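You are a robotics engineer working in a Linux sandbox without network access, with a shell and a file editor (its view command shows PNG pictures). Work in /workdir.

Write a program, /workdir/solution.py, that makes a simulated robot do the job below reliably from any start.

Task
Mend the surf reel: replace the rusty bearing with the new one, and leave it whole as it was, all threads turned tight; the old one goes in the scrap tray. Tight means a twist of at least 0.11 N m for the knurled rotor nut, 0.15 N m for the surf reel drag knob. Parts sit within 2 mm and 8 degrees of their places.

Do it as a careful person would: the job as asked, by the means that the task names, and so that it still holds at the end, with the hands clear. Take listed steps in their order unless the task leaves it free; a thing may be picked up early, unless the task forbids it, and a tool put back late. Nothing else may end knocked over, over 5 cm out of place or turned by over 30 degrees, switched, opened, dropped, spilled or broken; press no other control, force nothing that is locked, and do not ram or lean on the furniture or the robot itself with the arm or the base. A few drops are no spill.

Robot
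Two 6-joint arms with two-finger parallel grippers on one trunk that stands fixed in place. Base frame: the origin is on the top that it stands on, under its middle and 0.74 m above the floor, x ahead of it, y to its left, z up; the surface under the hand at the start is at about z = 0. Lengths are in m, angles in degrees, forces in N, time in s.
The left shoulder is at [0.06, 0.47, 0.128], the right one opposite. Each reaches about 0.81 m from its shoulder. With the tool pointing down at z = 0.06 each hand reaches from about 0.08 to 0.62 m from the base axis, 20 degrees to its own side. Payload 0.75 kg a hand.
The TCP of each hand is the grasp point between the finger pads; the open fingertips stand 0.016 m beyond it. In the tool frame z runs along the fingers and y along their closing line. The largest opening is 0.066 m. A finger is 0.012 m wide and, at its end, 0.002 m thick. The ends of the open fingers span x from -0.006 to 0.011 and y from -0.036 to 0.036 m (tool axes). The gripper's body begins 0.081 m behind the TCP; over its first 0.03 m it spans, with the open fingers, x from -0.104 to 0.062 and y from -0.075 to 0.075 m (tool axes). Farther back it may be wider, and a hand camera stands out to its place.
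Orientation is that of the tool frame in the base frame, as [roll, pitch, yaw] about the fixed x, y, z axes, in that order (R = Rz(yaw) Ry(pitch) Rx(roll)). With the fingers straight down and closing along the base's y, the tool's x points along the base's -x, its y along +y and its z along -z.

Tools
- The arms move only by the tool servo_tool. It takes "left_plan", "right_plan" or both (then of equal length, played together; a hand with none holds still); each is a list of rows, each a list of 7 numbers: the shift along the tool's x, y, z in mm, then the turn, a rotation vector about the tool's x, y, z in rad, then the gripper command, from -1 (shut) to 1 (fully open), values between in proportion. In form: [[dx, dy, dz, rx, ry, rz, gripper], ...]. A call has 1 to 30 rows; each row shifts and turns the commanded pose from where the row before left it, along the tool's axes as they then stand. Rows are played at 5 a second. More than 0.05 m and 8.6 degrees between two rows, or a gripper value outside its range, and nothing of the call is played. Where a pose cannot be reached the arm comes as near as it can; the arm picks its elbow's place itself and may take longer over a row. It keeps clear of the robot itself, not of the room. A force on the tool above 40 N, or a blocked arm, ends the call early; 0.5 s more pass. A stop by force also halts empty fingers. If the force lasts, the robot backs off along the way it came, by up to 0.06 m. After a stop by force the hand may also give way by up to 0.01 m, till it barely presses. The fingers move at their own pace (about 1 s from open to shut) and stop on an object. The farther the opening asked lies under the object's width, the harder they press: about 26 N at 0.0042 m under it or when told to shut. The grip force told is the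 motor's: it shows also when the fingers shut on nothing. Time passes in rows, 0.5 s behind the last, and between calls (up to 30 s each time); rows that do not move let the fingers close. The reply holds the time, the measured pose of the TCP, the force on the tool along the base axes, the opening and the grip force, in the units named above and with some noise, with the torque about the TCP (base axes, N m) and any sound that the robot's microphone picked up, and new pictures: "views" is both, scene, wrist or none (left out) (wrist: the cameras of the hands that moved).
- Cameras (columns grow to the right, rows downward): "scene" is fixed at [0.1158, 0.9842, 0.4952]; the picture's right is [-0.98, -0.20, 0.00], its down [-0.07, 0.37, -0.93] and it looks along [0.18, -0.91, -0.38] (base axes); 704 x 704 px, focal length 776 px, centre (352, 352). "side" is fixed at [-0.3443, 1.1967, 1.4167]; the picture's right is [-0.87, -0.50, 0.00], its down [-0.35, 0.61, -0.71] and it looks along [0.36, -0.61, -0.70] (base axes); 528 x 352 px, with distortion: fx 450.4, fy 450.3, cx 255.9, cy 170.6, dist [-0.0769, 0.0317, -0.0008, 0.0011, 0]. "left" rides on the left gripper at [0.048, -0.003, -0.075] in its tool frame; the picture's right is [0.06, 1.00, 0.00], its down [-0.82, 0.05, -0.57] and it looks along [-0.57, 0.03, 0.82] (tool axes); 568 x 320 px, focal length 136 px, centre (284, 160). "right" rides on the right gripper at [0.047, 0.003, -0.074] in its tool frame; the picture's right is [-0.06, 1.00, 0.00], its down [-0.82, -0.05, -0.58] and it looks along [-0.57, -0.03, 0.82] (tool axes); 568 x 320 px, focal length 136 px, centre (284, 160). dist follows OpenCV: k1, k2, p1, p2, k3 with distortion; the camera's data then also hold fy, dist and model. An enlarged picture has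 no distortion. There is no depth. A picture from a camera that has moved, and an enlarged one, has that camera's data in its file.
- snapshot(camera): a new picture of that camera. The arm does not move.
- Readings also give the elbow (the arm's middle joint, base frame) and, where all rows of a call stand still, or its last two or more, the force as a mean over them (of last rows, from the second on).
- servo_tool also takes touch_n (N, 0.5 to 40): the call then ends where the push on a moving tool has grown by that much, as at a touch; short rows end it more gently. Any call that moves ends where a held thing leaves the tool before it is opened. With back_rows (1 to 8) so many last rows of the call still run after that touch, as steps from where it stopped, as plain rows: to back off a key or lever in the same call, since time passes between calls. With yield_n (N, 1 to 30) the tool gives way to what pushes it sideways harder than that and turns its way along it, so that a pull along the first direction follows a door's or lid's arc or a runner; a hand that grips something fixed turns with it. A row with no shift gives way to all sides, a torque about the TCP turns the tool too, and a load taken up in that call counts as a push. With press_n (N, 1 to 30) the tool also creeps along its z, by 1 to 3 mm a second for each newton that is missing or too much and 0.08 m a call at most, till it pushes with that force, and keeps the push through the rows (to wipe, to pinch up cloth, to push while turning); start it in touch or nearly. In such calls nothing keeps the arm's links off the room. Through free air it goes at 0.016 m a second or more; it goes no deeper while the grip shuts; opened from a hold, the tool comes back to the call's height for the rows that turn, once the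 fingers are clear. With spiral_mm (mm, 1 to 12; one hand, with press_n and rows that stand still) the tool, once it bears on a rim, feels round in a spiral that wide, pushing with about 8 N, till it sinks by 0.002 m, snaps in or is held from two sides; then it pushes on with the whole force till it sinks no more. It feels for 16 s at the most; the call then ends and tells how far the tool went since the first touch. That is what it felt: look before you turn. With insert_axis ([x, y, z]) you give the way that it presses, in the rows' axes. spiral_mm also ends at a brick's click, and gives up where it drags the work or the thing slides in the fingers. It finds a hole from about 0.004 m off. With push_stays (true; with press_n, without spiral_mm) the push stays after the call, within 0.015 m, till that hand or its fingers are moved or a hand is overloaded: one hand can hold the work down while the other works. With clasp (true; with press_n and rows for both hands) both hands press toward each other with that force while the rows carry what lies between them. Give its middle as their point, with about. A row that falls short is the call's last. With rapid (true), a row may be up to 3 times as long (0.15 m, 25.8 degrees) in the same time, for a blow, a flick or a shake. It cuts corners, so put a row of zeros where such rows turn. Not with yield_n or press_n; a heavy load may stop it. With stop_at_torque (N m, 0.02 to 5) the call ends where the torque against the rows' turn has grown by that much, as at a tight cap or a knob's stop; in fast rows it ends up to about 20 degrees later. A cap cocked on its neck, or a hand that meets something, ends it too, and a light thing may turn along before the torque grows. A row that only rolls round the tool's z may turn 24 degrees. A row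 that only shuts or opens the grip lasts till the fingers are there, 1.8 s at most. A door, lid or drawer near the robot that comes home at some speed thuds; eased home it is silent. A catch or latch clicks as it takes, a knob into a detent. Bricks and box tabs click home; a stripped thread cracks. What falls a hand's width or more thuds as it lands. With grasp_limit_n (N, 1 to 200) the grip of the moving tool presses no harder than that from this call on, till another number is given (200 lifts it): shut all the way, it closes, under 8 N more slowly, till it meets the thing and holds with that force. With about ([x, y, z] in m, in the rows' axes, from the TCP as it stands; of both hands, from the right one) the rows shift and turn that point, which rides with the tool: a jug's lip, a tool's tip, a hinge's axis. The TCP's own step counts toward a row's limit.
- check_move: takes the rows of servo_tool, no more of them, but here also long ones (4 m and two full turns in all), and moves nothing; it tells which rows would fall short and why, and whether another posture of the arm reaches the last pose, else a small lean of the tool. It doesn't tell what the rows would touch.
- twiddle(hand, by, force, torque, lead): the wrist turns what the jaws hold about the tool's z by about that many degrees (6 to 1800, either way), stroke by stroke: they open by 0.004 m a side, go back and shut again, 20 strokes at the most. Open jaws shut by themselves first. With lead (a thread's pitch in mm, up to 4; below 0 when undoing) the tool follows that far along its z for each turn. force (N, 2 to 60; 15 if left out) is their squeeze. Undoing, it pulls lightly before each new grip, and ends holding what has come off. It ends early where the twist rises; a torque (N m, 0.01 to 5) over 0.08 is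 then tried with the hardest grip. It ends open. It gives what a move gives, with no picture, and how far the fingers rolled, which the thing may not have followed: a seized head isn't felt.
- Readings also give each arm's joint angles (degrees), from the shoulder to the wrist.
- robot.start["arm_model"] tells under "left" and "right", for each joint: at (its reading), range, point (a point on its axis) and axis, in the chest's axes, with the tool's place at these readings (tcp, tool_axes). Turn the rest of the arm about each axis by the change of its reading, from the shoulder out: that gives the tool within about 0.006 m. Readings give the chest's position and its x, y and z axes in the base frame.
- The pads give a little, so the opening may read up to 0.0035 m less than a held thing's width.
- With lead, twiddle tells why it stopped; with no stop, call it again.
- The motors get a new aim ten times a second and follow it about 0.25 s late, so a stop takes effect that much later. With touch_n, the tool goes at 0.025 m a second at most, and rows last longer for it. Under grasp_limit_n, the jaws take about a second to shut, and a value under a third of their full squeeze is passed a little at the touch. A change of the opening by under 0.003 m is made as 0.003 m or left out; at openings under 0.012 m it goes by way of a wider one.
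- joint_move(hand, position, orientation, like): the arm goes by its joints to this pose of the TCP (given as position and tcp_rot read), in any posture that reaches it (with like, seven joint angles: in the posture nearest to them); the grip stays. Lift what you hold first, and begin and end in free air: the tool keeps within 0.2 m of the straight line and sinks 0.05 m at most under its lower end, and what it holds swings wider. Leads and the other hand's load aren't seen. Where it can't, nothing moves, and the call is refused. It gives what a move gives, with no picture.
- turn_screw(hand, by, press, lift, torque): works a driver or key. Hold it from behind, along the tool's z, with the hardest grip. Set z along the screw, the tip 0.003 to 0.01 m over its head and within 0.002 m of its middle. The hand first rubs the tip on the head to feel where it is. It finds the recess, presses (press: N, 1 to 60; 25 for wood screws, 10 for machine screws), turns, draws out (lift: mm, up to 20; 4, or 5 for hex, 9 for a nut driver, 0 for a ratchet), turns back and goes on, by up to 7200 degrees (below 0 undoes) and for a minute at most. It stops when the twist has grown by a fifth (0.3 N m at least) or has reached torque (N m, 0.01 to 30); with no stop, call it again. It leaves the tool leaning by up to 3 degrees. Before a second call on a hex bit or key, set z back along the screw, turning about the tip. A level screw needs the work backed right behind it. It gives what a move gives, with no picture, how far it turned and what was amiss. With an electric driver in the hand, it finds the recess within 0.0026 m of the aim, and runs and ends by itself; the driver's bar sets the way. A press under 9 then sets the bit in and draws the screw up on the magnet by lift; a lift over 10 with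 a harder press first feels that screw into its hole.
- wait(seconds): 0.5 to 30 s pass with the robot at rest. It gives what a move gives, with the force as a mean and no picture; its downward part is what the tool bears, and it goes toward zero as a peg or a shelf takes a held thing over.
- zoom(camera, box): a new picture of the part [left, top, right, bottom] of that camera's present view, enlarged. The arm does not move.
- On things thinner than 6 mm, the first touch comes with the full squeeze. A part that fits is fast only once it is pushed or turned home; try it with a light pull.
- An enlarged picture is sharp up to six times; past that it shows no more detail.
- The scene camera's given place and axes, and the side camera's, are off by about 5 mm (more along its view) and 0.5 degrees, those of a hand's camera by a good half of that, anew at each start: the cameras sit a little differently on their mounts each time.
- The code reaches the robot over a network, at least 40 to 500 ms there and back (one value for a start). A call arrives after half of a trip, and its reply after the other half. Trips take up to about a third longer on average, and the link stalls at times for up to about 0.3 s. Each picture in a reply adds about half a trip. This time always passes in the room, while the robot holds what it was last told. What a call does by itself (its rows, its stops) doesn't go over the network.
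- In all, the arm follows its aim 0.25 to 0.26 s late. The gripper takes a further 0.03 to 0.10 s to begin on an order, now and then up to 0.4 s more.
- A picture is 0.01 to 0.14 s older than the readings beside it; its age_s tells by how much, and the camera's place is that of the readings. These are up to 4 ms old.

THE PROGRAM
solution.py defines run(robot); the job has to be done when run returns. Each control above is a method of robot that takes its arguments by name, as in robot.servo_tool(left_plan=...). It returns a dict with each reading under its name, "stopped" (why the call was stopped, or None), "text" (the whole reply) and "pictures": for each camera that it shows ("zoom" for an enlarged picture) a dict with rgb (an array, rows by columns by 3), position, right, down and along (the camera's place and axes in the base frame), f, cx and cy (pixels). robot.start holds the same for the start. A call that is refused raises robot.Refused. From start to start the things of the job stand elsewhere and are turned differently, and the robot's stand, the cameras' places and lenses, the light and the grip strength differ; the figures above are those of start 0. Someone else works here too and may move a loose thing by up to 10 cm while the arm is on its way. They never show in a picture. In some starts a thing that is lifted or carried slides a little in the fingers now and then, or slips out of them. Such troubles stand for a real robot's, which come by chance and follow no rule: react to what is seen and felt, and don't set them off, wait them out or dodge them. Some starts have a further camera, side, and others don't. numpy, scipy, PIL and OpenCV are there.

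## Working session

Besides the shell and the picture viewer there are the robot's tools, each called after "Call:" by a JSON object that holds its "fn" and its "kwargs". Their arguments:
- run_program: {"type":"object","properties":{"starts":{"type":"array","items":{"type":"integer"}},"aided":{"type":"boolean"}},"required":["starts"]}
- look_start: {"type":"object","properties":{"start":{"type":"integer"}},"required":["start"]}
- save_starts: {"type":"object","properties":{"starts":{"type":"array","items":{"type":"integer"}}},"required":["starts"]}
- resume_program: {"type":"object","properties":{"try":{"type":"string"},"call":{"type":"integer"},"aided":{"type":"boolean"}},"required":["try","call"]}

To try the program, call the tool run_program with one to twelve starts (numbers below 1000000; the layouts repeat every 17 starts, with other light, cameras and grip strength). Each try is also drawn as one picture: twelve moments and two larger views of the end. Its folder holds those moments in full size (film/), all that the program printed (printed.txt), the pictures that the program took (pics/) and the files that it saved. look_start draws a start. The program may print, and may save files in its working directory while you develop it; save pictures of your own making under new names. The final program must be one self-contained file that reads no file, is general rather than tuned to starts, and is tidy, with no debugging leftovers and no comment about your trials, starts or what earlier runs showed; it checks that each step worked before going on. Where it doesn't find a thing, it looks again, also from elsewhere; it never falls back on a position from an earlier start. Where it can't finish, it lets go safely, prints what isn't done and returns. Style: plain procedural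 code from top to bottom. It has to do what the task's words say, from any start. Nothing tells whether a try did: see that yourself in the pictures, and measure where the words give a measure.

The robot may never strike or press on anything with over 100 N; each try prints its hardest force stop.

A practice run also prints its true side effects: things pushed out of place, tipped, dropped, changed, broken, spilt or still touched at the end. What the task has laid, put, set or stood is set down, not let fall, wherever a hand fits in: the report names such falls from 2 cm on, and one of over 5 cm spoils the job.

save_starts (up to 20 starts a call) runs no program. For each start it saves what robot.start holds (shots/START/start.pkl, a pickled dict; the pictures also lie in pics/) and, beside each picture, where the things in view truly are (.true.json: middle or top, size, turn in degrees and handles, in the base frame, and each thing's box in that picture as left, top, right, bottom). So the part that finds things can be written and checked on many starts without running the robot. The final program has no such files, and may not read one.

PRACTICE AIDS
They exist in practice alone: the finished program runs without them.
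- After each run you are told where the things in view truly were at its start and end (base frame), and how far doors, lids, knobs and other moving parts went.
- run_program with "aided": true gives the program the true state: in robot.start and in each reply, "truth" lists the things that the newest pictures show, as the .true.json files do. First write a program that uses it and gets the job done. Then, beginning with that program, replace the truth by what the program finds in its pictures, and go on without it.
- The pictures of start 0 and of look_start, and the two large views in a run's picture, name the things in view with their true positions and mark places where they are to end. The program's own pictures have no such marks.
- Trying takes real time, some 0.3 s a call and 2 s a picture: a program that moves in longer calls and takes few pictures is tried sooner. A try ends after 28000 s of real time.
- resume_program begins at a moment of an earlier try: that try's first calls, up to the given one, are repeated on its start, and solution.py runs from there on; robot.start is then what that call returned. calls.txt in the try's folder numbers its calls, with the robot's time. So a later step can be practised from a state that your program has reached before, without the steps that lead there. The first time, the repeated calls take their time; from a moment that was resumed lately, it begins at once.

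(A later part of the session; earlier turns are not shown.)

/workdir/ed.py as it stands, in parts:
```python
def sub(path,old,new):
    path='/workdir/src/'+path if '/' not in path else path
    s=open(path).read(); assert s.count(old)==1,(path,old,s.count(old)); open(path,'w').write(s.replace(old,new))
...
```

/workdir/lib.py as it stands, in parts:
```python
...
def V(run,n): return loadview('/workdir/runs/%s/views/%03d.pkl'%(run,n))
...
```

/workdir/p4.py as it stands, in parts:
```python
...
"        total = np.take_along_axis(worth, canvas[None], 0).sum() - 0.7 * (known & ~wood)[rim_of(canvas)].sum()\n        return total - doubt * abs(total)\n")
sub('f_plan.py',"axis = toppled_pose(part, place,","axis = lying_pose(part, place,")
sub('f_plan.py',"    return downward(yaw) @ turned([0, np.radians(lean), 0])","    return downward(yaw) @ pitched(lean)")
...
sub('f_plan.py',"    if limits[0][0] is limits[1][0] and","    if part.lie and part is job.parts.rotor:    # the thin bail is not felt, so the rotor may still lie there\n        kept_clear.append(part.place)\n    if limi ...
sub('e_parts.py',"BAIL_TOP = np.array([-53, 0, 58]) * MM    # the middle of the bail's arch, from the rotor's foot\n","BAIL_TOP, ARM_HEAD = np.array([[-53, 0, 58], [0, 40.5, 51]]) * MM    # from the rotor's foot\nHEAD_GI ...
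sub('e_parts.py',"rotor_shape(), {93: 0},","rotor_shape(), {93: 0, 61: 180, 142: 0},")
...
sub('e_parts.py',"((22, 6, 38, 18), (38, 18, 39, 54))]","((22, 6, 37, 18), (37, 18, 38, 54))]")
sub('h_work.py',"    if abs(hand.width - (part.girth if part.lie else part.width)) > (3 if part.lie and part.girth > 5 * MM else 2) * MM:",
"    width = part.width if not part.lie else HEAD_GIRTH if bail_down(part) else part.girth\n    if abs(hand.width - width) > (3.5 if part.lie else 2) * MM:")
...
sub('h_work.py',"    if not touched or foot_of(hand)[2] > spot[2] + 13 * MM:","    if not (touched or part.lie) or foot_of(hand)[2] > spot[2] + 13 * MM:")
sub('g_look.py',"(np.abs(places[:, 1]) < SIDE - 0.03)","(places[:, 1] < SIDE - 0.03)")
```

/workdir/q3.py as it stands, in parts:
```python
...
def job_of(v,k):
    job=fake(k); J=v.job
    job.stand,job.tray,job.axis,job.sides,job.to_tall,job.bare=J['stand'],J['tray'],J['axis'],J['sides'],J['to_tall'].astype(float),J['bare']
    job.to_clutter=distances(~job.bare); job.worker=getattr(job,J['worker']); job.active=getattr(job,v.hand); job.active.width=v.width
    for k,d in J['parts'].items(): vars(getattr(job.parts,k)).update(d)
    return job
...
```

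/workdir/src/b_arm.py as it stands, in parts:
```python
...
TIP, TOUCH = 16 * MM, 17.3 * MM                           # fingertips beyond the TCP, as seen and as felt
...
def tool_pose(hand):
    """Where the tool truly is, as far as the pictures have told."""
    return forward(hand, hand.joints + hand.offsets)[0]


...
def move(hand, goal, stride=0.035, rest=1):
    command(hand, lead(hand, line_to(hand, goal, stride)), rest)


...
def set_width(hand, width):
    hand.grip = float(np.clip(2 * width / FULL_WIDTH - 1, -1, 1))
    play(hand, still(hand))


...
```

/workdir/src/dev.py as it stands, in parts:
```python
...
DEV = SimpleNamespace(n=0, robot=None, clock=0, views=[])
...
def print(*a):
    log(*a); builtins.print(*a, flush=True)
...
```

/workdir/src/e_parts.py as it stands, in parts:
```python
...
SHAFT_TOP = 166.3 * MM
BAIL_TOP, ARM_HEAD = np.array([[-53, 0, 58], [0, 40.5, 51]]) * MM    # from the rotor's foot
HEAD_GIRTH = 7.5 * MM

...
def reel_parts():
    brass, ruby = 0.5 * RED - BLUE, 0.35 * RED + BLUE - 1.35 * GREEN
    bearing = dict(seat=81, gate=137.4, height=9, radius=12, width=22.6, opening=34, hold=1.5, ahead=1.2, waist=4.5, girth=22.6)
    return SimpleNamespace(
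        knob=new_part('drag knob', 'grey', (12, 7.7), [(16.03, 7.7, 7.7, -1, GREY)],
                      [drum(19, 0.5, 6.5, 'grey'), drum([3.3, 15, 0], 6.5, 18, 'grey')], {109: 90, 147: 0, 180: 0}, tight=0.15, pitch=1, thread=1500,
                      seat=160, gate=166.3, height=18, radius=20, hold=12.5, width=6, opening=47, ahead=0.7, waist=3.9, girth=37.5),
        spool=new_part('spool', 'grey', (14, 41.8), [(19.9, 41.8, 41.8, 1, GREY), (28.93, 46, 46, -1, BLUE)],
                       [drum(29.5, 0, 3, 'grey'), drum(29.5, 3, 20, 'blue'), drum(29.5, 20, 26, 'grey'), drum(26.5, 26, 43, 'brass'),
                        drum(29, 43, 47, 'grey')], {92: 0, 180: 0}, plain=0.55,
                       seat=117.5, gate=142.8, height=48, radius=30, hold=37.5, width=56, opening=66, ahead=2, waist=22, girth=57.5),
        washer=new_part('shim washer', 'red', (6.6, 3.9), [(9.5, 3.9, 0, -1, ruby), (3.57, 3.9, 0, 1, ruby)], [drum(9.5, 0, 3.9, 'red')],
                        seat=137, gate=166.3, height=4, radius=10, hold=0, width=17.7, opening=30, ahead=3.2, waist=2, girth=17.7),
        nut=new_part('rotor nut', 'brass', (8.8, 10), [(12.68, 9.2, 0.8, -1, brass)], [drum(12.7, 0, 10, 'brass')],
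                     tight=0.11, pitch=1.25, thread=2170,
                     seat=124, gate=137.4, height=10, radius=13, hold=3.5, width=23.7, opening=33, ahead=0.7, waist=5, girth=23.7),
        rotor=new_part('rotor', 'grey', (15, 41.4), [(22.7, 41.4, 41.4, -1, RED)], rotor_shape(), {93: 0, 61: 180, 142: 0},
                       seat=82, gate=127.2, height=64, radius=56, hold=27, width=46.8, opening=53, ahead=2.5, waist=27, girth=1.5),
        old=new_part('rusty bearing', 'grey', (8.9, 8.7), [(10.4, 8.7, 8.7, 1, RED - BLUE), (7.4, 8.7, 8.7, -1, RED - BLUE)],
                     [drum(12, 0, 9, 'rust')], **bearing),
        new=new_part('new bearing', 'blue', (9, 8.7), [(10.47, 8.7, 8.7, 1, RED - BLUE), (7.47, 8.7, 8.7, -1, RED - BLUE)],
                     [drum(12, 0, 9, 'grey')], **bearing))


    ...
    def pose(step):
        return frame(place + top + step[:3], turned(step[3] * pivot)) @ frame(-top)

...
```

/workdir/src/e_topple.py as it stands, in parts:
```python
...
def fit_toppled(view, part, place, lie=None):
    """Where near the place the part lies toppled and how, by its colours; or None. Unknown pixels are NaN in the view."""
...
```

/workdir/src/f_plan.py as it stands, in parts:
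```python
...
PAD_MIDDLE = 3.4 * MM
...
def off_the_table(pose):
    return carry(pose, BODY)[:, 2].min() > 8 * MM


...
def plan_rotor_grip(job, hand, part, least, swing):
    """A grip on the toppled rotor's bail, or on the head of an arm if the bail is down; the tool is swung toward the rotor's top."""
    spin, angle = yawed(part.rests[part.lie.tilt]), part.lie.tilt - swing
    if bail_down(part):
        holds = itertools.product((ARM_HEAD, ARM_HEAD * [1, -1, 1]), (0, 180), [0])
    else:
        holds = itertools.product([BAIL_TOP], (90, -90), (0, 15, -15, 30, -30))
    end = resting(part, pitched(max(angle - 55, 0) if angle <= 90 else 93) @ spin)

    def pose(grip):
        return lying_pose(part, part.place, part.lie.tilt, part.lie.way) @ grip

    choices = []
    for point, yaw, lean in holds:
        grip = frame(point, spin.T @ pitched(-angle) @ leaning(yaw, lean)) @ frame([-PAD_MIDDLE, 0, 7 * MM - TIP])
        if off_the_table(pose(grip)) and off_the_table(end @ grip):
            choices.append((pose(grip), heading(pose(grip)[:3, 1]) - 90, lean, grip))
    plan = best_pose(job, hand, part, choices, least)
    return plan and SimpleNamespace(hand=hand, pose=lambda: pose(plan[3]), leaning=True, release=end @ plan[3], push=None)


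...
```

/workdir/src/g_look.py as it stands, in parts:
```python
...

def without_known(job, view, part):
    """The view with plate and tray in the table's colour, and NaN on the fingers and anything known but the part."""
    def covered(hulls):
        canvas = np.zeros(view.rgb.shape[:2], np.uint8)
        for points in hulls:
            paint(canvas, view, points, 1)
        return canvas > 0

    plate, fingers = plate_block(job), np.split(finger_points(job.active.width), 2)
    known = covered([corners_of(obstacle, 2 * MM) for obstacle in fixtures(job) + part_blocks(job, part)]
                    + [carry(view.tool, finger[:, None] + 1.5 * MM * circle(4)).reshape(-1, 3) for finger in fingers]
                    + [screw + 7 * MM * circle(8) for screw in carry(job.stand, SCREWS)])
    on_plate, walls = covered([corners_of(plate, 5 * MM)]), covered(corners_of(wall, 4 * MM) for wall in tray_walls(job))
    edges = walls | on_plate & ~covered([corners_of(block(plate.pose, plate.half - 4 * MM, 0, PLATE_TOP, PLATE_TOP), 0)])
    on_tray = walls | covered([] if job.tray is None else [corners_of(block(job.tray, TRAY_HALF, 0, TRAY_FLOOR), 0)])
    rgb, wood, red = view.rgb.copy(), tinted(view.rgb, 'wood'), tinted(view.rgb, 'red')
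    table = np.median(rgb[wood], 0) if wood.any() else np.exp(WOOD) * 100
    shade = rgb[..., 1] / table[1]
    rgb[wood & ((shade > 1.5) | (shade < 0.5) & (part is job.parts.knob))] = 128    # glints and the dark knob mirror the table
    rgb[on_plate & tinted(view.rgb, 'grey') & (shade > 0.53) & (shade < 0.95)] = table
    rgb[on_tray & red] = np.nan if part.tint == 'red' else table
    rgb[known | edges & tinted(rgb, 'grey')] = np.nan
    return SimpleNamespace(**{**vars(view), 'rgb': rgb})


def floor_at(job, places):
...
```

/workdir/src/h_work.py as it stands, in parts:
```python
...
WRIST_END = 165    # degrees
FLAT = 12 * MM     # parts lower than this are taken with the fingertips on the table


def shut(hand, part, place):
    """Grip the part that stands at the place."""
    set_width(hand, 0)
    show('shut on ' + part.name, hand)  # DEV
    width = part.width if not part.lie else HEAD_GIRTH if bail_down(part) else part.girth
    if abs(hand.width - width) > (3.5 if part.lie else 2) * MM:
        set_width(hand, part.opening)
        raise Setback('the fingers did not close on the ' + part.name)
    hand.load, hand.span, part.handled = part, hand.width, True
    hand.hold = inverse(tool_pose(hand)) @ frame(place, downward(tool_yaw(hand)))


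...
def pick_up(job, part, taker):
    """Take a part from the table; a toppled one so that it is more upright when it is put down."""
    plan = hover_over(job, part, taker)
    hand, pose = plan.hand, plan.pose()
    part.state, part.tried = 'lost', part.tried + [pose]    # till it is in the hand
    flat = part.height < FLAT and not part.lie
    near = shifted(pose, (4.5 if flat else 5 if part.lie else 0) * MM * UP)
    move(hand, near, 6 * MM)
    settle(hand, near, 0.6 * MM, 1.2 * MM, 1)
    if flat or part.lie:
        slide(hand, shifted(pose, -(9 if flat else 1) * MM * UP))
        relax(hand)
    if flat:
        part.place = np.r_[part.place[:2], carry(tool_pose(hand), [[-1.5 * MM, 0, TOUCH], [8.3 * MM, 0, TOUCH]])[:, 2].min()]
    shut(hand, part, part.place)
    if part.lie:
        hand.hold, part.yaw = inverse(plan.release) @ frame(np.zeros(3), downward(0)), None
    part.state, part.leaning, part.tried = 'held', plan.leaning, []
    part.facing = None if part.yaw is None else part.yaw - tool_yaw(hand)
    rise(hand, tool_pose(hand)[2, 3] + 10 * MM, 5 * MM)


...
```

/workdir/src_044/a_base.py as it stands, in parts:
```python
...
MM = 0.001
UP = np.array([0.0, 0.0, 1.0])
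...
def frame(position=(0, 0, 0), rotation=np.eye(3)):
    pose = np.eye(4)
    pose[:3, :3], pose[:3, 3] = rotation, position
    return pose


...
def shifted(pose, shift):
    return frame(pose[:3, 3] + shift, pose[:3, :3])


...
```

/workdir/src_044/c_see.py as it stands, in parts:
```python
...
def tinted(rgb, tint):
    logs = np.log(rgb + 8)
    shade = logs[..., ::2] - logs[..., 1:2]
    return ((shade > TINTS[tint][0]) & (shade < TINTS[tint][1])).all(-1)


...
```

```bash
cd /workdir && cat src/c_see.py src/dev.py
```

```text
# ---------------------------------------------------------------- pictures

RED, BLUE, GREY = np.array([1.0, 0, 0]), np.array([0, 0, 1.0]), np.ones(3) / 3
GREEN = np.array([0, 1.0, 0])
WOOD = np.array([0.245, 0, -0.34])    # log(channel / green)
TINTS = {   # least and most of log(red / green) and log(blue / green)
    'wood': ((0.12, -0.60), (0.42, -0.18)), 'grey': ((-0.2, -0.23), (0.23, 0.2)), 'blue': ((-9, 0.25), (-0.2, 9)),
    'red': ((0.45, -0.25), (9, 9)), 'brass': ((-9, -9), (9, -0.62)), 'rust': ((0.42, -0.62), (9, -0.27))}


def camera_pose(picture):
    axes = np.c_[picture['right'], picture['down'], picture['along']]
    return frame(picture['position'], Rotation.from_matrix(axes).as_matrix())


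def white_balance(picture):
    """The gains of the colour channels that give the table top its usual colour."""
    rgb = cv2.GaussianBlur(np.asarray(picture['rgb'], np.float32), (0, 0), 1.5)
    logs = np.log(rgb[tinted(rgb, 'wood')] + 8)
    return np.exp(WOOD - np.median(logs - logs[:, 1:2], 0)).astype(np.float32) if len(logs) > 2000 else np.float32(1)


def view_of(hand, picture):
    """A picture that the resting hand's camera took, with the camera's true pose."""
    tool = tool_pose(hand)
    return SimpleNamespace(
        rgb=cv2.GaussianBlur(np.asarray(picture['rgb'], np.float32), (0, 0), 0.8) * hand.balance, joints=hand.joints,
        tool=tool, pose=tool @ hand.mount, f=picture['f'], centre=np.array([picture['cx'], picture['cy']]) - 0.5)


def project(view, points, pose=None):
    local = carry(inverse(view.pose if pose is None else pose), points)
    return view.centre + view.f * local[..., :2] / np.maximum(local[..., 2:], 0.005)


def look(hand, points=None, margin=5):
    """A new picture, enlarged round the points if there are any."""
    if points is None:
        return keep(hand, view_of(hand, hand.robot.snapshot(camera=hand.name)['pictures'][hand.name]))
    whole = hand.first_picture
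    size = np.array(whole['rgb'].shape[1::-1])
    pixels = project(SimpleNamespace(pose=tool_pose(hand) @ hand.mount, f=whole['f'],
                                     centre=np.array([whole['cx'], whole['cy']])), points)
    low, high = np.clip(pixels.min(0) - margin, 0, size), np.clip(pixels.max(0) + margin, 0, size)
    half = size / 2 * np.clip(((high - low) / size).max(), 1 / 6, 1)
    middle = np.clip((low + high) / 2, half, size - half)
    box = [int(round(v)) for v in (*(middle - half), *(middle + half))]
    return keep(hand, view_of(hand, hand.robot.zoom(camera=hand.name, box=box)['pictures']['zoom']))


def colours(view, pixels):
    """Colours at the pixels, NaN outside the picture."""
    flat = np.clip(pixels, -9999, 9999).astype(np.float32).reshape(-1, 2)
    grid = np.resize(flat, (len(flat) // 1024 + 1, 1024, 2))
    found = cv2.remap(view.rgb, grid, None, cv2.INTER_LINEAR, borderValue=(np.nan,) * 3)
    return found.reshape(-1, 3)[:len(flat)].reshape(*pixels.shape[:-1], 3)


def tinted(rgb, tint):
    logs = np.log(rgb + 8)
    shade = logs[..., ::2] - logs[..., 1:2]
    return ((shade > TINTS[tint][0]) & (shade < TINTS[tint][1])).all(-1)


def woodiness(rgb):
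    return (rgb[..., 0] - rgb[..., 2]) / (rgb[..., 0] + rgb[..., 2] + 12)


def plan_view(view, middle, half, step):
    """The picture redrawn on the level plane through middle: rows along x, columns along y."""
    ticks = np.arange(-round(half / step), round(half / step) + 1) * step
    points = np.stack(np.meshgrid(ticks, ticks, [0.0], indexing='ij'), -1)[:, :, 0] + middle
    return colours(view, project(view, points)), points


def edge(points, along, rising, channel):
    """Rows of an outline: a point, the edge's direction, the side where the channel is brighter, the channel."""
    return np.hstack(np.broadcast_arrays(np.asarray(points, float), along, rising, channel))


def ring_edge(middle, radius, count, sign, channel):
    """A level circle; sign 1 where it is brighter outside."""
    outward = circle(count)
    return edge(middle + radius * outward, np.cross(UP, outward), sign * outward, channel)


def edge_pixels(view, outline, camera):
    points = outline[:, :3]
    pixels = project(view, points, camera)
    along = project(view, points + 1e-5 * outline[:, 3:6], camera) - pixels
    normals = along[:, ::-1] * [-1, 1] / (np.linalg.norm(along, axis=1)[:, None] + 1e-12)
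    rising = project(view, points + 1e-5 * outline[:, 6:9], camera) - pixels
    return pixels, normals * np.sign((rising * normals).sum(1))[:, None]


def nearest_edges(view, outline, pixels, normals, reach):
    """For each outline point, the distance along its normal to the best edge, and whether there is one."""
    steps = np.arange(-reach - 1, reach + 1.01, 0.5)
    profile = colours(view, pixels[:, None] + steps[:, None] * normals[:, None])
    profile = (profile * outline[:, None, 9:]).sum(2)
    slope, steps = np.nan_to_num(profile[:, 2:] - profile[:, :-2], nan=-999), steps[1:-1]
    best = np.clip((slope * np.exp(-0.5 * (steps / reach) ** 2)).argmax(1), 1, len(steps) - 2)
    before, peak, after = (slope[np.arange(len(best)), best + k] for k in (-1, 0, 1))
    found = (peak > 3) & (peak >= before) & (peak >= after) & (before > -999) & (after > -999)
    return steps[best] + 0.25 * np.clip((before - after) / (before - 2 * peak + after - 1e-9), -2, 2), found


def fit_outline(view, outline, camera_at, spread, reaches, start=None, slack=1.0):
    """Fit the parameters of camera_at(parameters), the camera's pose in the outline's frame, to the edges.

    spread is how far each parameter is expected to lie from zero. Gives the parameters, which outline
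    points lie on an edge, and the covariance of the parameters.
    """
    spread = np.array(spread, float)
    values = np.zeros(len(spread)) if start is None else start / spread
    for reach in reaches:
        pixels, normals = edge_pixels(view, outline, camera_at(values * spread))
        distance, found = nearest_edges(view, outline, pixels, normals, reach)
        slopes = np.transpose([((project(view, outline[:, :3], camera_at((values + step) * spread)) - pixels)
                                * normals).sum(1) / 1e-3 for step in np.eye(len(spread)) * 1e-3])
        change = np.zeros(len(spread))
        for scale in np.geomspace(reach, max(reach / 8, 0.5), 8):
            weights = found / (1 + ((distance - slopes @ change) / scale) ** 2) ** 2 / max(scale, 1) ** 2
            normal = slopes.T @ (weights[:, None] * slopes) + np.eye(len(spread))
            change = np.linalg.solve(normal, slopes.T @ (weights * distance) - values)
        values = values + change
    return values * spread, found & (np.abs(distance - slopes @ change) < slack), np.linalg.inv(normal) * np.outer(spread, spread)


def contrast(view, outline, pixels, normals, reach):
    """How well edges stand at the pixels, for any number of leading axes."""
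    sides = [(colours(view, pixels + k * reach * normals) * outline[:, 9:]).sum(-1) for k in (1, -1)]
    return np.tanh(np.nan_to_num(sides[0] - sides[1]) / 25).mean(-1)


def finger_outline(width):
    edges = []
    for side in (-1, 1):
        near = np.array([8.34 * MM, side * (width / 2 - 0.13 * MM), TIP])
        for start, way, lengths, rising in (
                (near + [0, side * 2.13 * MM, 0], [0.21, side * 0.417, -1], np.linspace(1, 14, 14), [1, 0, 0]),
                (near, [-1, 0, 0], np.linspace(1.2, 8.6, 10), [0, -side, 0]),
                (near - [9.82 * MM, 0, 0], [-0.357, side * 0.1, -1], np.linspace(1.5, 30, 14), [0, -side, 0])):
            edges.append(edge(start + np.outer(lengths * MM, way), way, rising, GREY))
    return np.vstack(edges)


def fit_mount(hand):
    """The share of the open fingers' outline that is seen, and how the camera sits on the gripper by it."""
    outline = finger_outline(hand.width)
    view = look(hand, carry(tool_pose(hand), outline[:, :3]), 16)
    pixels, normals = edge_pixels(view, outline, hand.told_mount)
    shifts = np.array(list(itertools.product(range(-10, 11), range(-10, 11), range(-10, 11, 2)))) * MM
    scores = contrast(view, outline, project(view, outline[:, :3] - shifts[:, None], hand.told_mount), normals, 4)
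    step, good, _ = fit_outline(view, outline, lambda s: nudged(hand.told_mount, s), [4 * MM] * 3 + [0.004] * 3,
                                (6, 4, 3, 3), np.r_[shifts[scores.argmax()], 0, 0, 0])
    log('mount', hand.name, (step[:3] / MM).round(1), np.degrees(step[3:]).round(2), good.mean().round(2))  # DEV
    draw(view, outline, nudged(hand.told_mount, step), good, 'mount')  # DEV
    return good.mean(), nudged(hand.told_mount, step)


# DEV helpers
import pickle, os
np.set_printoptions(precision=4, suppress=True, linewidth=170)
DEV = SimpleNamespace(n=0, robot=None, clock=0, views=[])
def log(*a):
    print(*a, flush=True)
def keep(hand, view):
    DEV.n += 1; view.n = DEV.n
    if DEV.robot is not None:
        os.makedirs('views', exist_ok=True)
        d = dict(view.__dict__); d['rgb'] = np.round(view.rgb).clip(0, 255).astype(np.uint8); d.update(hand=hand.name, width=hand.width, mount=hand.mount, offsets=hand.offsets)
        job = getattr(DEV, 'job', None)
        if job is not None:
            d['job'] = dict(stand=job.stand, tray=job.tray, axis=job.axis, sides=job.sides, to_tall=job.to_tall.astype(np.float16), bare=job.bare, worker=job.worker.name,
                            parts={k: {a: getattr(p, a) for a in ('place', 'state', 'lie', 'handled', 'yaw', 'stray')} for k, p in vars(job.parts).items()})
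        pickle.dump(d, open('views/%03d.pkl' % DEV.n, 'wb'))
    return view
def draw(view, outline, camera, good, tag):
    im = np.ascontiguousarray(view.rgb[:, :, ::-1]).clip(0, 255).astype(np.uint8)
    for u, g in zip(project(view, outline[:, :3], camera), good):
        if np.abs(u).max() < 5000: cv2.circle(im, tuple(int(k) for k in u * 16), 12, (0, 255, 0) if g else (0, 0, 255), -1, cv2.LINE_AA, 4)
    os.makedirs('fits', exist_ok=True); cv2.imwrite('fits/%03d_%s.jpg' % (getattr(view, 'n', 0), tag), im)
def truth(reply, name):
    T = reply['truth']; T = T['things'] if isinstance(T, dict) else T
    return next((t for t in T if t['name'] == name), None)
def show(tag, hand):
    r = hand.reply; h = hand.name; T = tool_pose(hand)
    log(tag, 't', r['clock'], 'p', (T[:3, 3] / MM).round(1), 'tilt', np.degrees(T[:2, 2]).round(1), 'yaw', round(heading(T[:3, 1]) - 90, 1), 'F', r[h + '_wrist_force'], 'T', r[h + '_ft_torque'], 'w', r[h + '_grip_width'], r[h + '_finger_force'], r['stopped'] or '', extra(r))
def extra(r):
    return [l for l in r['text'].split('\n') if not l.startswith(('left_', 'right_', 'clock', 'chest', 'left joints', 'right joints'))]
def save_state(name, **k):
    def strip(v):
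        return SimpleNamespace(**{a: b for a, b in v.__dict__.items() if a not in ('robot', 'reply')}) if hasattr(v, 'robot') else v
    pickle.dump({a: strip(b) for a, b in k.items()}, open(name + '.pkl', 'wb'))
def load_state(robot, path):
    d = pickle.load(open('/workdir/runs/' + path + '.pkl', 'rb'))
    for v in d.values():
        if hasattr(v, 'told_mount'):
            v.robot = robot; note(v, robot.start)
    return d
def scene_zoom(robot, point, half=0.06, camera='scene'):
    c = DEV.scene; d = np.array(point) - c['position']; z = d @ c['along']
    u, v, k = c['cx'] + c['f'] * (d @ c['right']) / z, c['cy'] + c['f'] * (d @ c['down']) / z, c['f'] * half / z
    return robot.zoom(camera='scene', box=[int(max(0, u - k)), int(max(0, v - k)), int(min(704, u + k)), int(min(704, v + k))])


def tr(robot,stand,names,z=.17,half=.04):
    zz=scene_zoom(robot,carry(stand,[0,0,z]),half)
    for n in names:
        t=truth(zz,n); log('   ',n,t and (t['centre'],t['size'],t['yaw'],t['tilt'],t['foot_top_z']))
    return zz
def resume(robot,path,start):
    DEV.robot=robot; DEV.scene=pickle.load(open('/workdir/shots/%d/start.pkl'%start,'rb'))['pictures']['scene']
    d=load_state(robot,path)
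    for v in d.values():
        if hasattr(v,'told_mount') and not hasattr(v,'first_picture'): v.first_picture=pickle.load(open('/workdir/shots/%d/start.pkl'%start,'rb'))['pictures'][v.name]
    return d
def go(h,g,stride=.035,**k):
    move(h,g,stride); settle(h,g,**k)
def alltruth(zz):
    for t in zz['truth']:
        if t.get('centre') and t['centre'][1]<.5: log('     T',t['name'],t.get('centre'),t.get('size'),t.get('yaw'),t.get('tilt'),t.get('foot_top_z'))
def roll0(h,deg,rise=0,step=24,**o):
    n=int(np.ceil(abs(deg)/step))
    return play(h,[[0,0,-rise/MM/n,0,0,np.radians(deg/n),h.grip]]*n,**o)
def putdown0(h,spot,z,width,yaw=0):
    go(h,frame(spot+[0,0,.23],downward(yaw)),across=2*MM,height=4*MM)
    go(h,frame(spot+[0,0,z+.012],downward(yaw)),across=1*MM)
    for dz in (.006,.003,.001,-.001,-.003,-.005):
        move(h,frame(spot+[0,0,z+dz],downward(yaw)),.004,rest=2); show('down',h)
        if h.reply[h.name+'_wrist_force'][2]>5: break
    set_width(h,width); move(h,frame(spot+[0,0,z+.03],downward(yaw)),.01); look(h,spot+.03*circle(8))
    go(h,frame(spot+[0,0,.23],downward(yaw)),across=2*MM,height=4*MM)
def dev_start(robot):
    import time
    DEV.robot = robot; DEV.scene = robot.start['pictures']['scene']; DEV.t0 = time.time()
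def dev_step(job, name):
    import time
    h = job.active; DEV.job = job
    log('=== %s   t=%.0f real=%.0f view=%d' % (name, max(job.left.reply['clock'], job.right.reply['clock']), time.time() - DEV.t0, DEV.n))
    if 'truth' in h.robot.start and job.stand is not None:
        for t in h.robot.snapshot(camera=h.name).get('truth', []):
            if t.get('centre') and t['centre'][1] < .5 and t['name'] != 'leaflet': log('     T', t['name'], t['centre'], t.get('yaw'), t.get('tilt'))
import builtins
_out = open('log.txt', 'w')
def log(*a):
    builtins.print(*a, file=_out, flush=True)
def print(*a):
    log(*a); builtins.print(*a, flush=True)
def draw_toppled(view, canvas, tag):
    im = cv2.resize(np.nan_to_num(view.rgb[:, :, ::-1]).clip(0, 255).astype(np.uint8), None, fx=2, fy=2)
    big = cv2.resize(canvas, None, fx=2, fy=2, interpolation=0)
    im[(big != np.roll(big, 1, 0)) | (big != np.roll(big, 1, 1))] = (255, 0, 255)
    DEV.last = im; DEV.k = getattr(DEV, 'k', 0) + 1
    if DEV.robot is not None:
        os.makedirs('fits', exist_ok=True); cv2.imwrite('fits/%03d_%s%d.jpg' % (DEV.n, tag, DEV.k), im)
```

```bash
cd /workdir && cp -r src src_047 && cat > /tmp/e1.py <<'EOF'
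from ed import *
sub('e_parts.py', "HEAD_GIRTH = 7.5 * MM", "HEAD_GIRTH = 12.6 * MM")
sub('e_parts.py', "BAIL_TOP, ARM_HEAD = np.array([[-53, 0, 58], [0, 40.5, 51]]) * MM", "BAIL_TOP, ARM_HEAD = np.array([[-53, 0, 58], [0, 40.5, 49]]) * MM")
sub('e_parts.py', "waist=27, girth=1.5)", "waist=27, girth=2.4)")
sub('f_plan.py', "frame([-PAD_MIDDLE, 0, 7 * MM - TIP])\n        if off_the_table(pose(grip))", "frame([-PAD_MIDDLE, 0, 5.5 * MM - TIP])\n        if off_the_table(pose(grip))")
sub('h_work.py', "    if abs(hand.width - width) > (3.5 if part.lie else 2) * MM:\n", "    if abs(hand.width - width) > (3.5 if part.lie else 2) * MM or hand.width < 1 * MM:\n")
sub('h_work.py', """    near = shifted(pose, (4.5 if flat else 5 if part.lie else 0) * MM * UP)
""", """    by_bail = part.lie and part is job.parts.rotor
    if by_bail:
        set_width(hand, BAIL_OPENING)
    near = shifted(pose, (4.5 if flat else 5 if part.lie else 0) * MM * UP)
""")
sub('h_work.py', """    shut(hand, part, part.place)
    if part.lie:
        hand.hold""", """    if by_bail:
        set_width(hand, 0)
        if hand.width < 1 * MM:    # the wire may have passed behind the short pads
            set_width(hand, BAIL_OPENING)
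            move(hand, tool_pose(hand) @ frame([0, 0, -5 * MM]), 3 * MM)
    shut(hand, part, part.place)
    if part.lie:
        hand.hold""")
sub('h_work.py', "FLAT = 12 * MM     # parts lower than this are taken with the fingertips on the table\n", "FLAT = 12 * MM     # parts lower than this are taken with the fingertips on the table\nBAIL_OPENING = 30 * MM\n")
sub('g_look.py', """    rgb[known | edges & tinted(rgb, 'grey')] = np.nan
""", """    rgb[known | edges & tinted(rgb, 'grey')] = np.nan
    if part is not job.parts.spool:
        rgb[paper_in(tinted(rgb, 'grey') & (shade > 0.9))] = np.nan
""")
sub('g_look.py', "def without_known(job, view, part):", '''def paper_in(bright):
    """Of the bright pixels, the sheets that reach out of the picture, with their print."""
    sheets = np.zeros(bright.shape, np.uint8)
    solid = cv2.morphologyEx(bright.astype(np.uint8), cv2.MORPH_OPEN, np.ones((5, 5)))
    for contour in cv2.findContours(solid, cv2.RETR_EXTERNAL, cv2.CHAIN_APPROX_SIMPLE)[0]:
        if ((contour == 0) | (contour == np.array(bright.shape[::-1]) - 1)).any():
            cv2.drawContours(sheets, [contour], 0, 1, cv2.FILLED)
    return cv2.dilate(sheets, np.ones((7, 7))) > 0


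def without_known(job, view, part):''')
EOF
python3 /tmp/e1.py && ./mk.sh empty.py && cat fake.py | head -20 && cat > q4.py <<'EOF'
src=open('q3.py').read().split("if __name__")[0]; exec(src)
ims=[];top=[]
for run,n,p in (('046_start2',36,[.378,.359,0]),('046_start2',39,[.374,.359,0]),('046_start2',86,[.374,.362,0]),('046_start2',93,[.374,.36,0]),('046_start2',103,[.374,.36,0]),('046_start2',91,[.4236,.5105,0]),('046_start2',92,[.414,.4236,0]),('046_start2',34,[.4027,.2725,0])):
    v=V(run,n); job=job_of(v,int(run[9:])%17); part=job.parts.rotor
    w=without_known(job,v,part)
    f=fit_toppled(w,part,np.array(p)); ims.append(DEV.last); print(f)
cv2.imwrite('m.png',np.vstack([np.hstack(ims[:4]),np.hstack(ims[4:])]))
EOF
python3 q4.py; cat log.txt; grep -n DROP runs/046_start2/log.txt
```

```text
exec(open('/workdir/lib.py').read())
import json
class R: pass
def fake(k):
    r=R(); r.start=pickle.load(open('/workdir/shots/%d/start.pkl'%k,'rb'))
    job=new_job(r); T={}
    for f in glob.glob('/workdir/shots/%d/pics/*.true.json'%k):
        d=json.load(open(f)); d=d['things'] if isinstance(d,dict) else d
        for t in d: T[t['name']]=t
    L=[(.24,.02,.229,-.115),(.29,-.18,.482,-.169),(.24,.02,.253,-.124),(.29,-.08,.354,-.172),(.29,-.08,.34,.004),(.24,.02,.367,-.12),(.29,-.08,.116,-.021),(.29,.02,.425,-.065),(.19,-.08,.172,-.167),(.29,.02,.3,-.123),(.19,-.08,.177,-.246),(.29,-.03,.225,-.113),(.24,-.08,.192,-.004),(.24,-.08,.235,.001),(.19,.02,.11,-.193),(.19,.02,.196,-.172),(.19,-.03,.122,-.27)][k]
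    job.stand=frame([L[0],L[1],0]); job.axis=job.stand[:3,3]; job.worker=job.left if L[1]>0 else job.right; job.active=job.worker
    job.tray=frame([L[0],L[1]+.19,0],yawed(90))
    for p in vars(job.parts).values(): p.place=job.axis+p.seat*UP
    job.parts.new.state='table'; job.parts.new.place=np.array([L[2],L[3],0])
    lf=T.get('leaflet') or dict(centre=[L[0]+.3,L[1]+.29,.13],yaw=-90); c=lf['centre']
    tall=distance_to(block(frame([c[0],c[1],0],yawed(lf['yaw'])),(.21,.096)),MAP)<=0
    tall|=(MAP[...,1]<-.6)|(MAP[...,0]>.68)
    job.to_tall=distances(tall)
    known=np.min([distance_to(o,MAP) for o in obstacles(job)],0)<.01
    job.to_clutter=distances(tall|known|in_tray(job,MAP)); job.leaf=c
toppled rotor 0 tint 0.48 wood 0.09 known 0.90 clear 0.64 [378.  360.3   0. ] [61. -9.]
None
toppled rotor 0 tint 0.52 wood 0.10 known 0.85 clear 0.58 [383.9 360.1   1.5] [ 61. -19.]
None
toppled rotor 0 tint 0.58 wood 0.10 known 0.93 clear 0.88 [373.8 365.4  -0.9] [ 93. 352.]
(array([ 0.3738,  0.3654, -0.0009]), namespace(tilt=93, way=np.float64(352.5)))
toppled rotor 0 tint 0.45 wood 0.07 known 0.83 clear 0.74 [376.5 360.    0. ] [ 93. -15.]
None
toppled rotor 0 tint 0.45 wood 0.06 known 0.83 clear 0.39 [394. 365.   0.] [61. 39.]
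None
toppled rotor 0 tint 0.00 wood 0.00 known 0.00 clear 0.22 [453.6 510.5   0. ] [93.  0.]
None
None
toppled rotor 0 tint 0.00 wood 0.00 known 0.05 clear 0.04 [425.2 232.5   0. ] [ 93. 278.]
None
273:DROP rotor ([0.385, 0.362, 0.039], 93)
```

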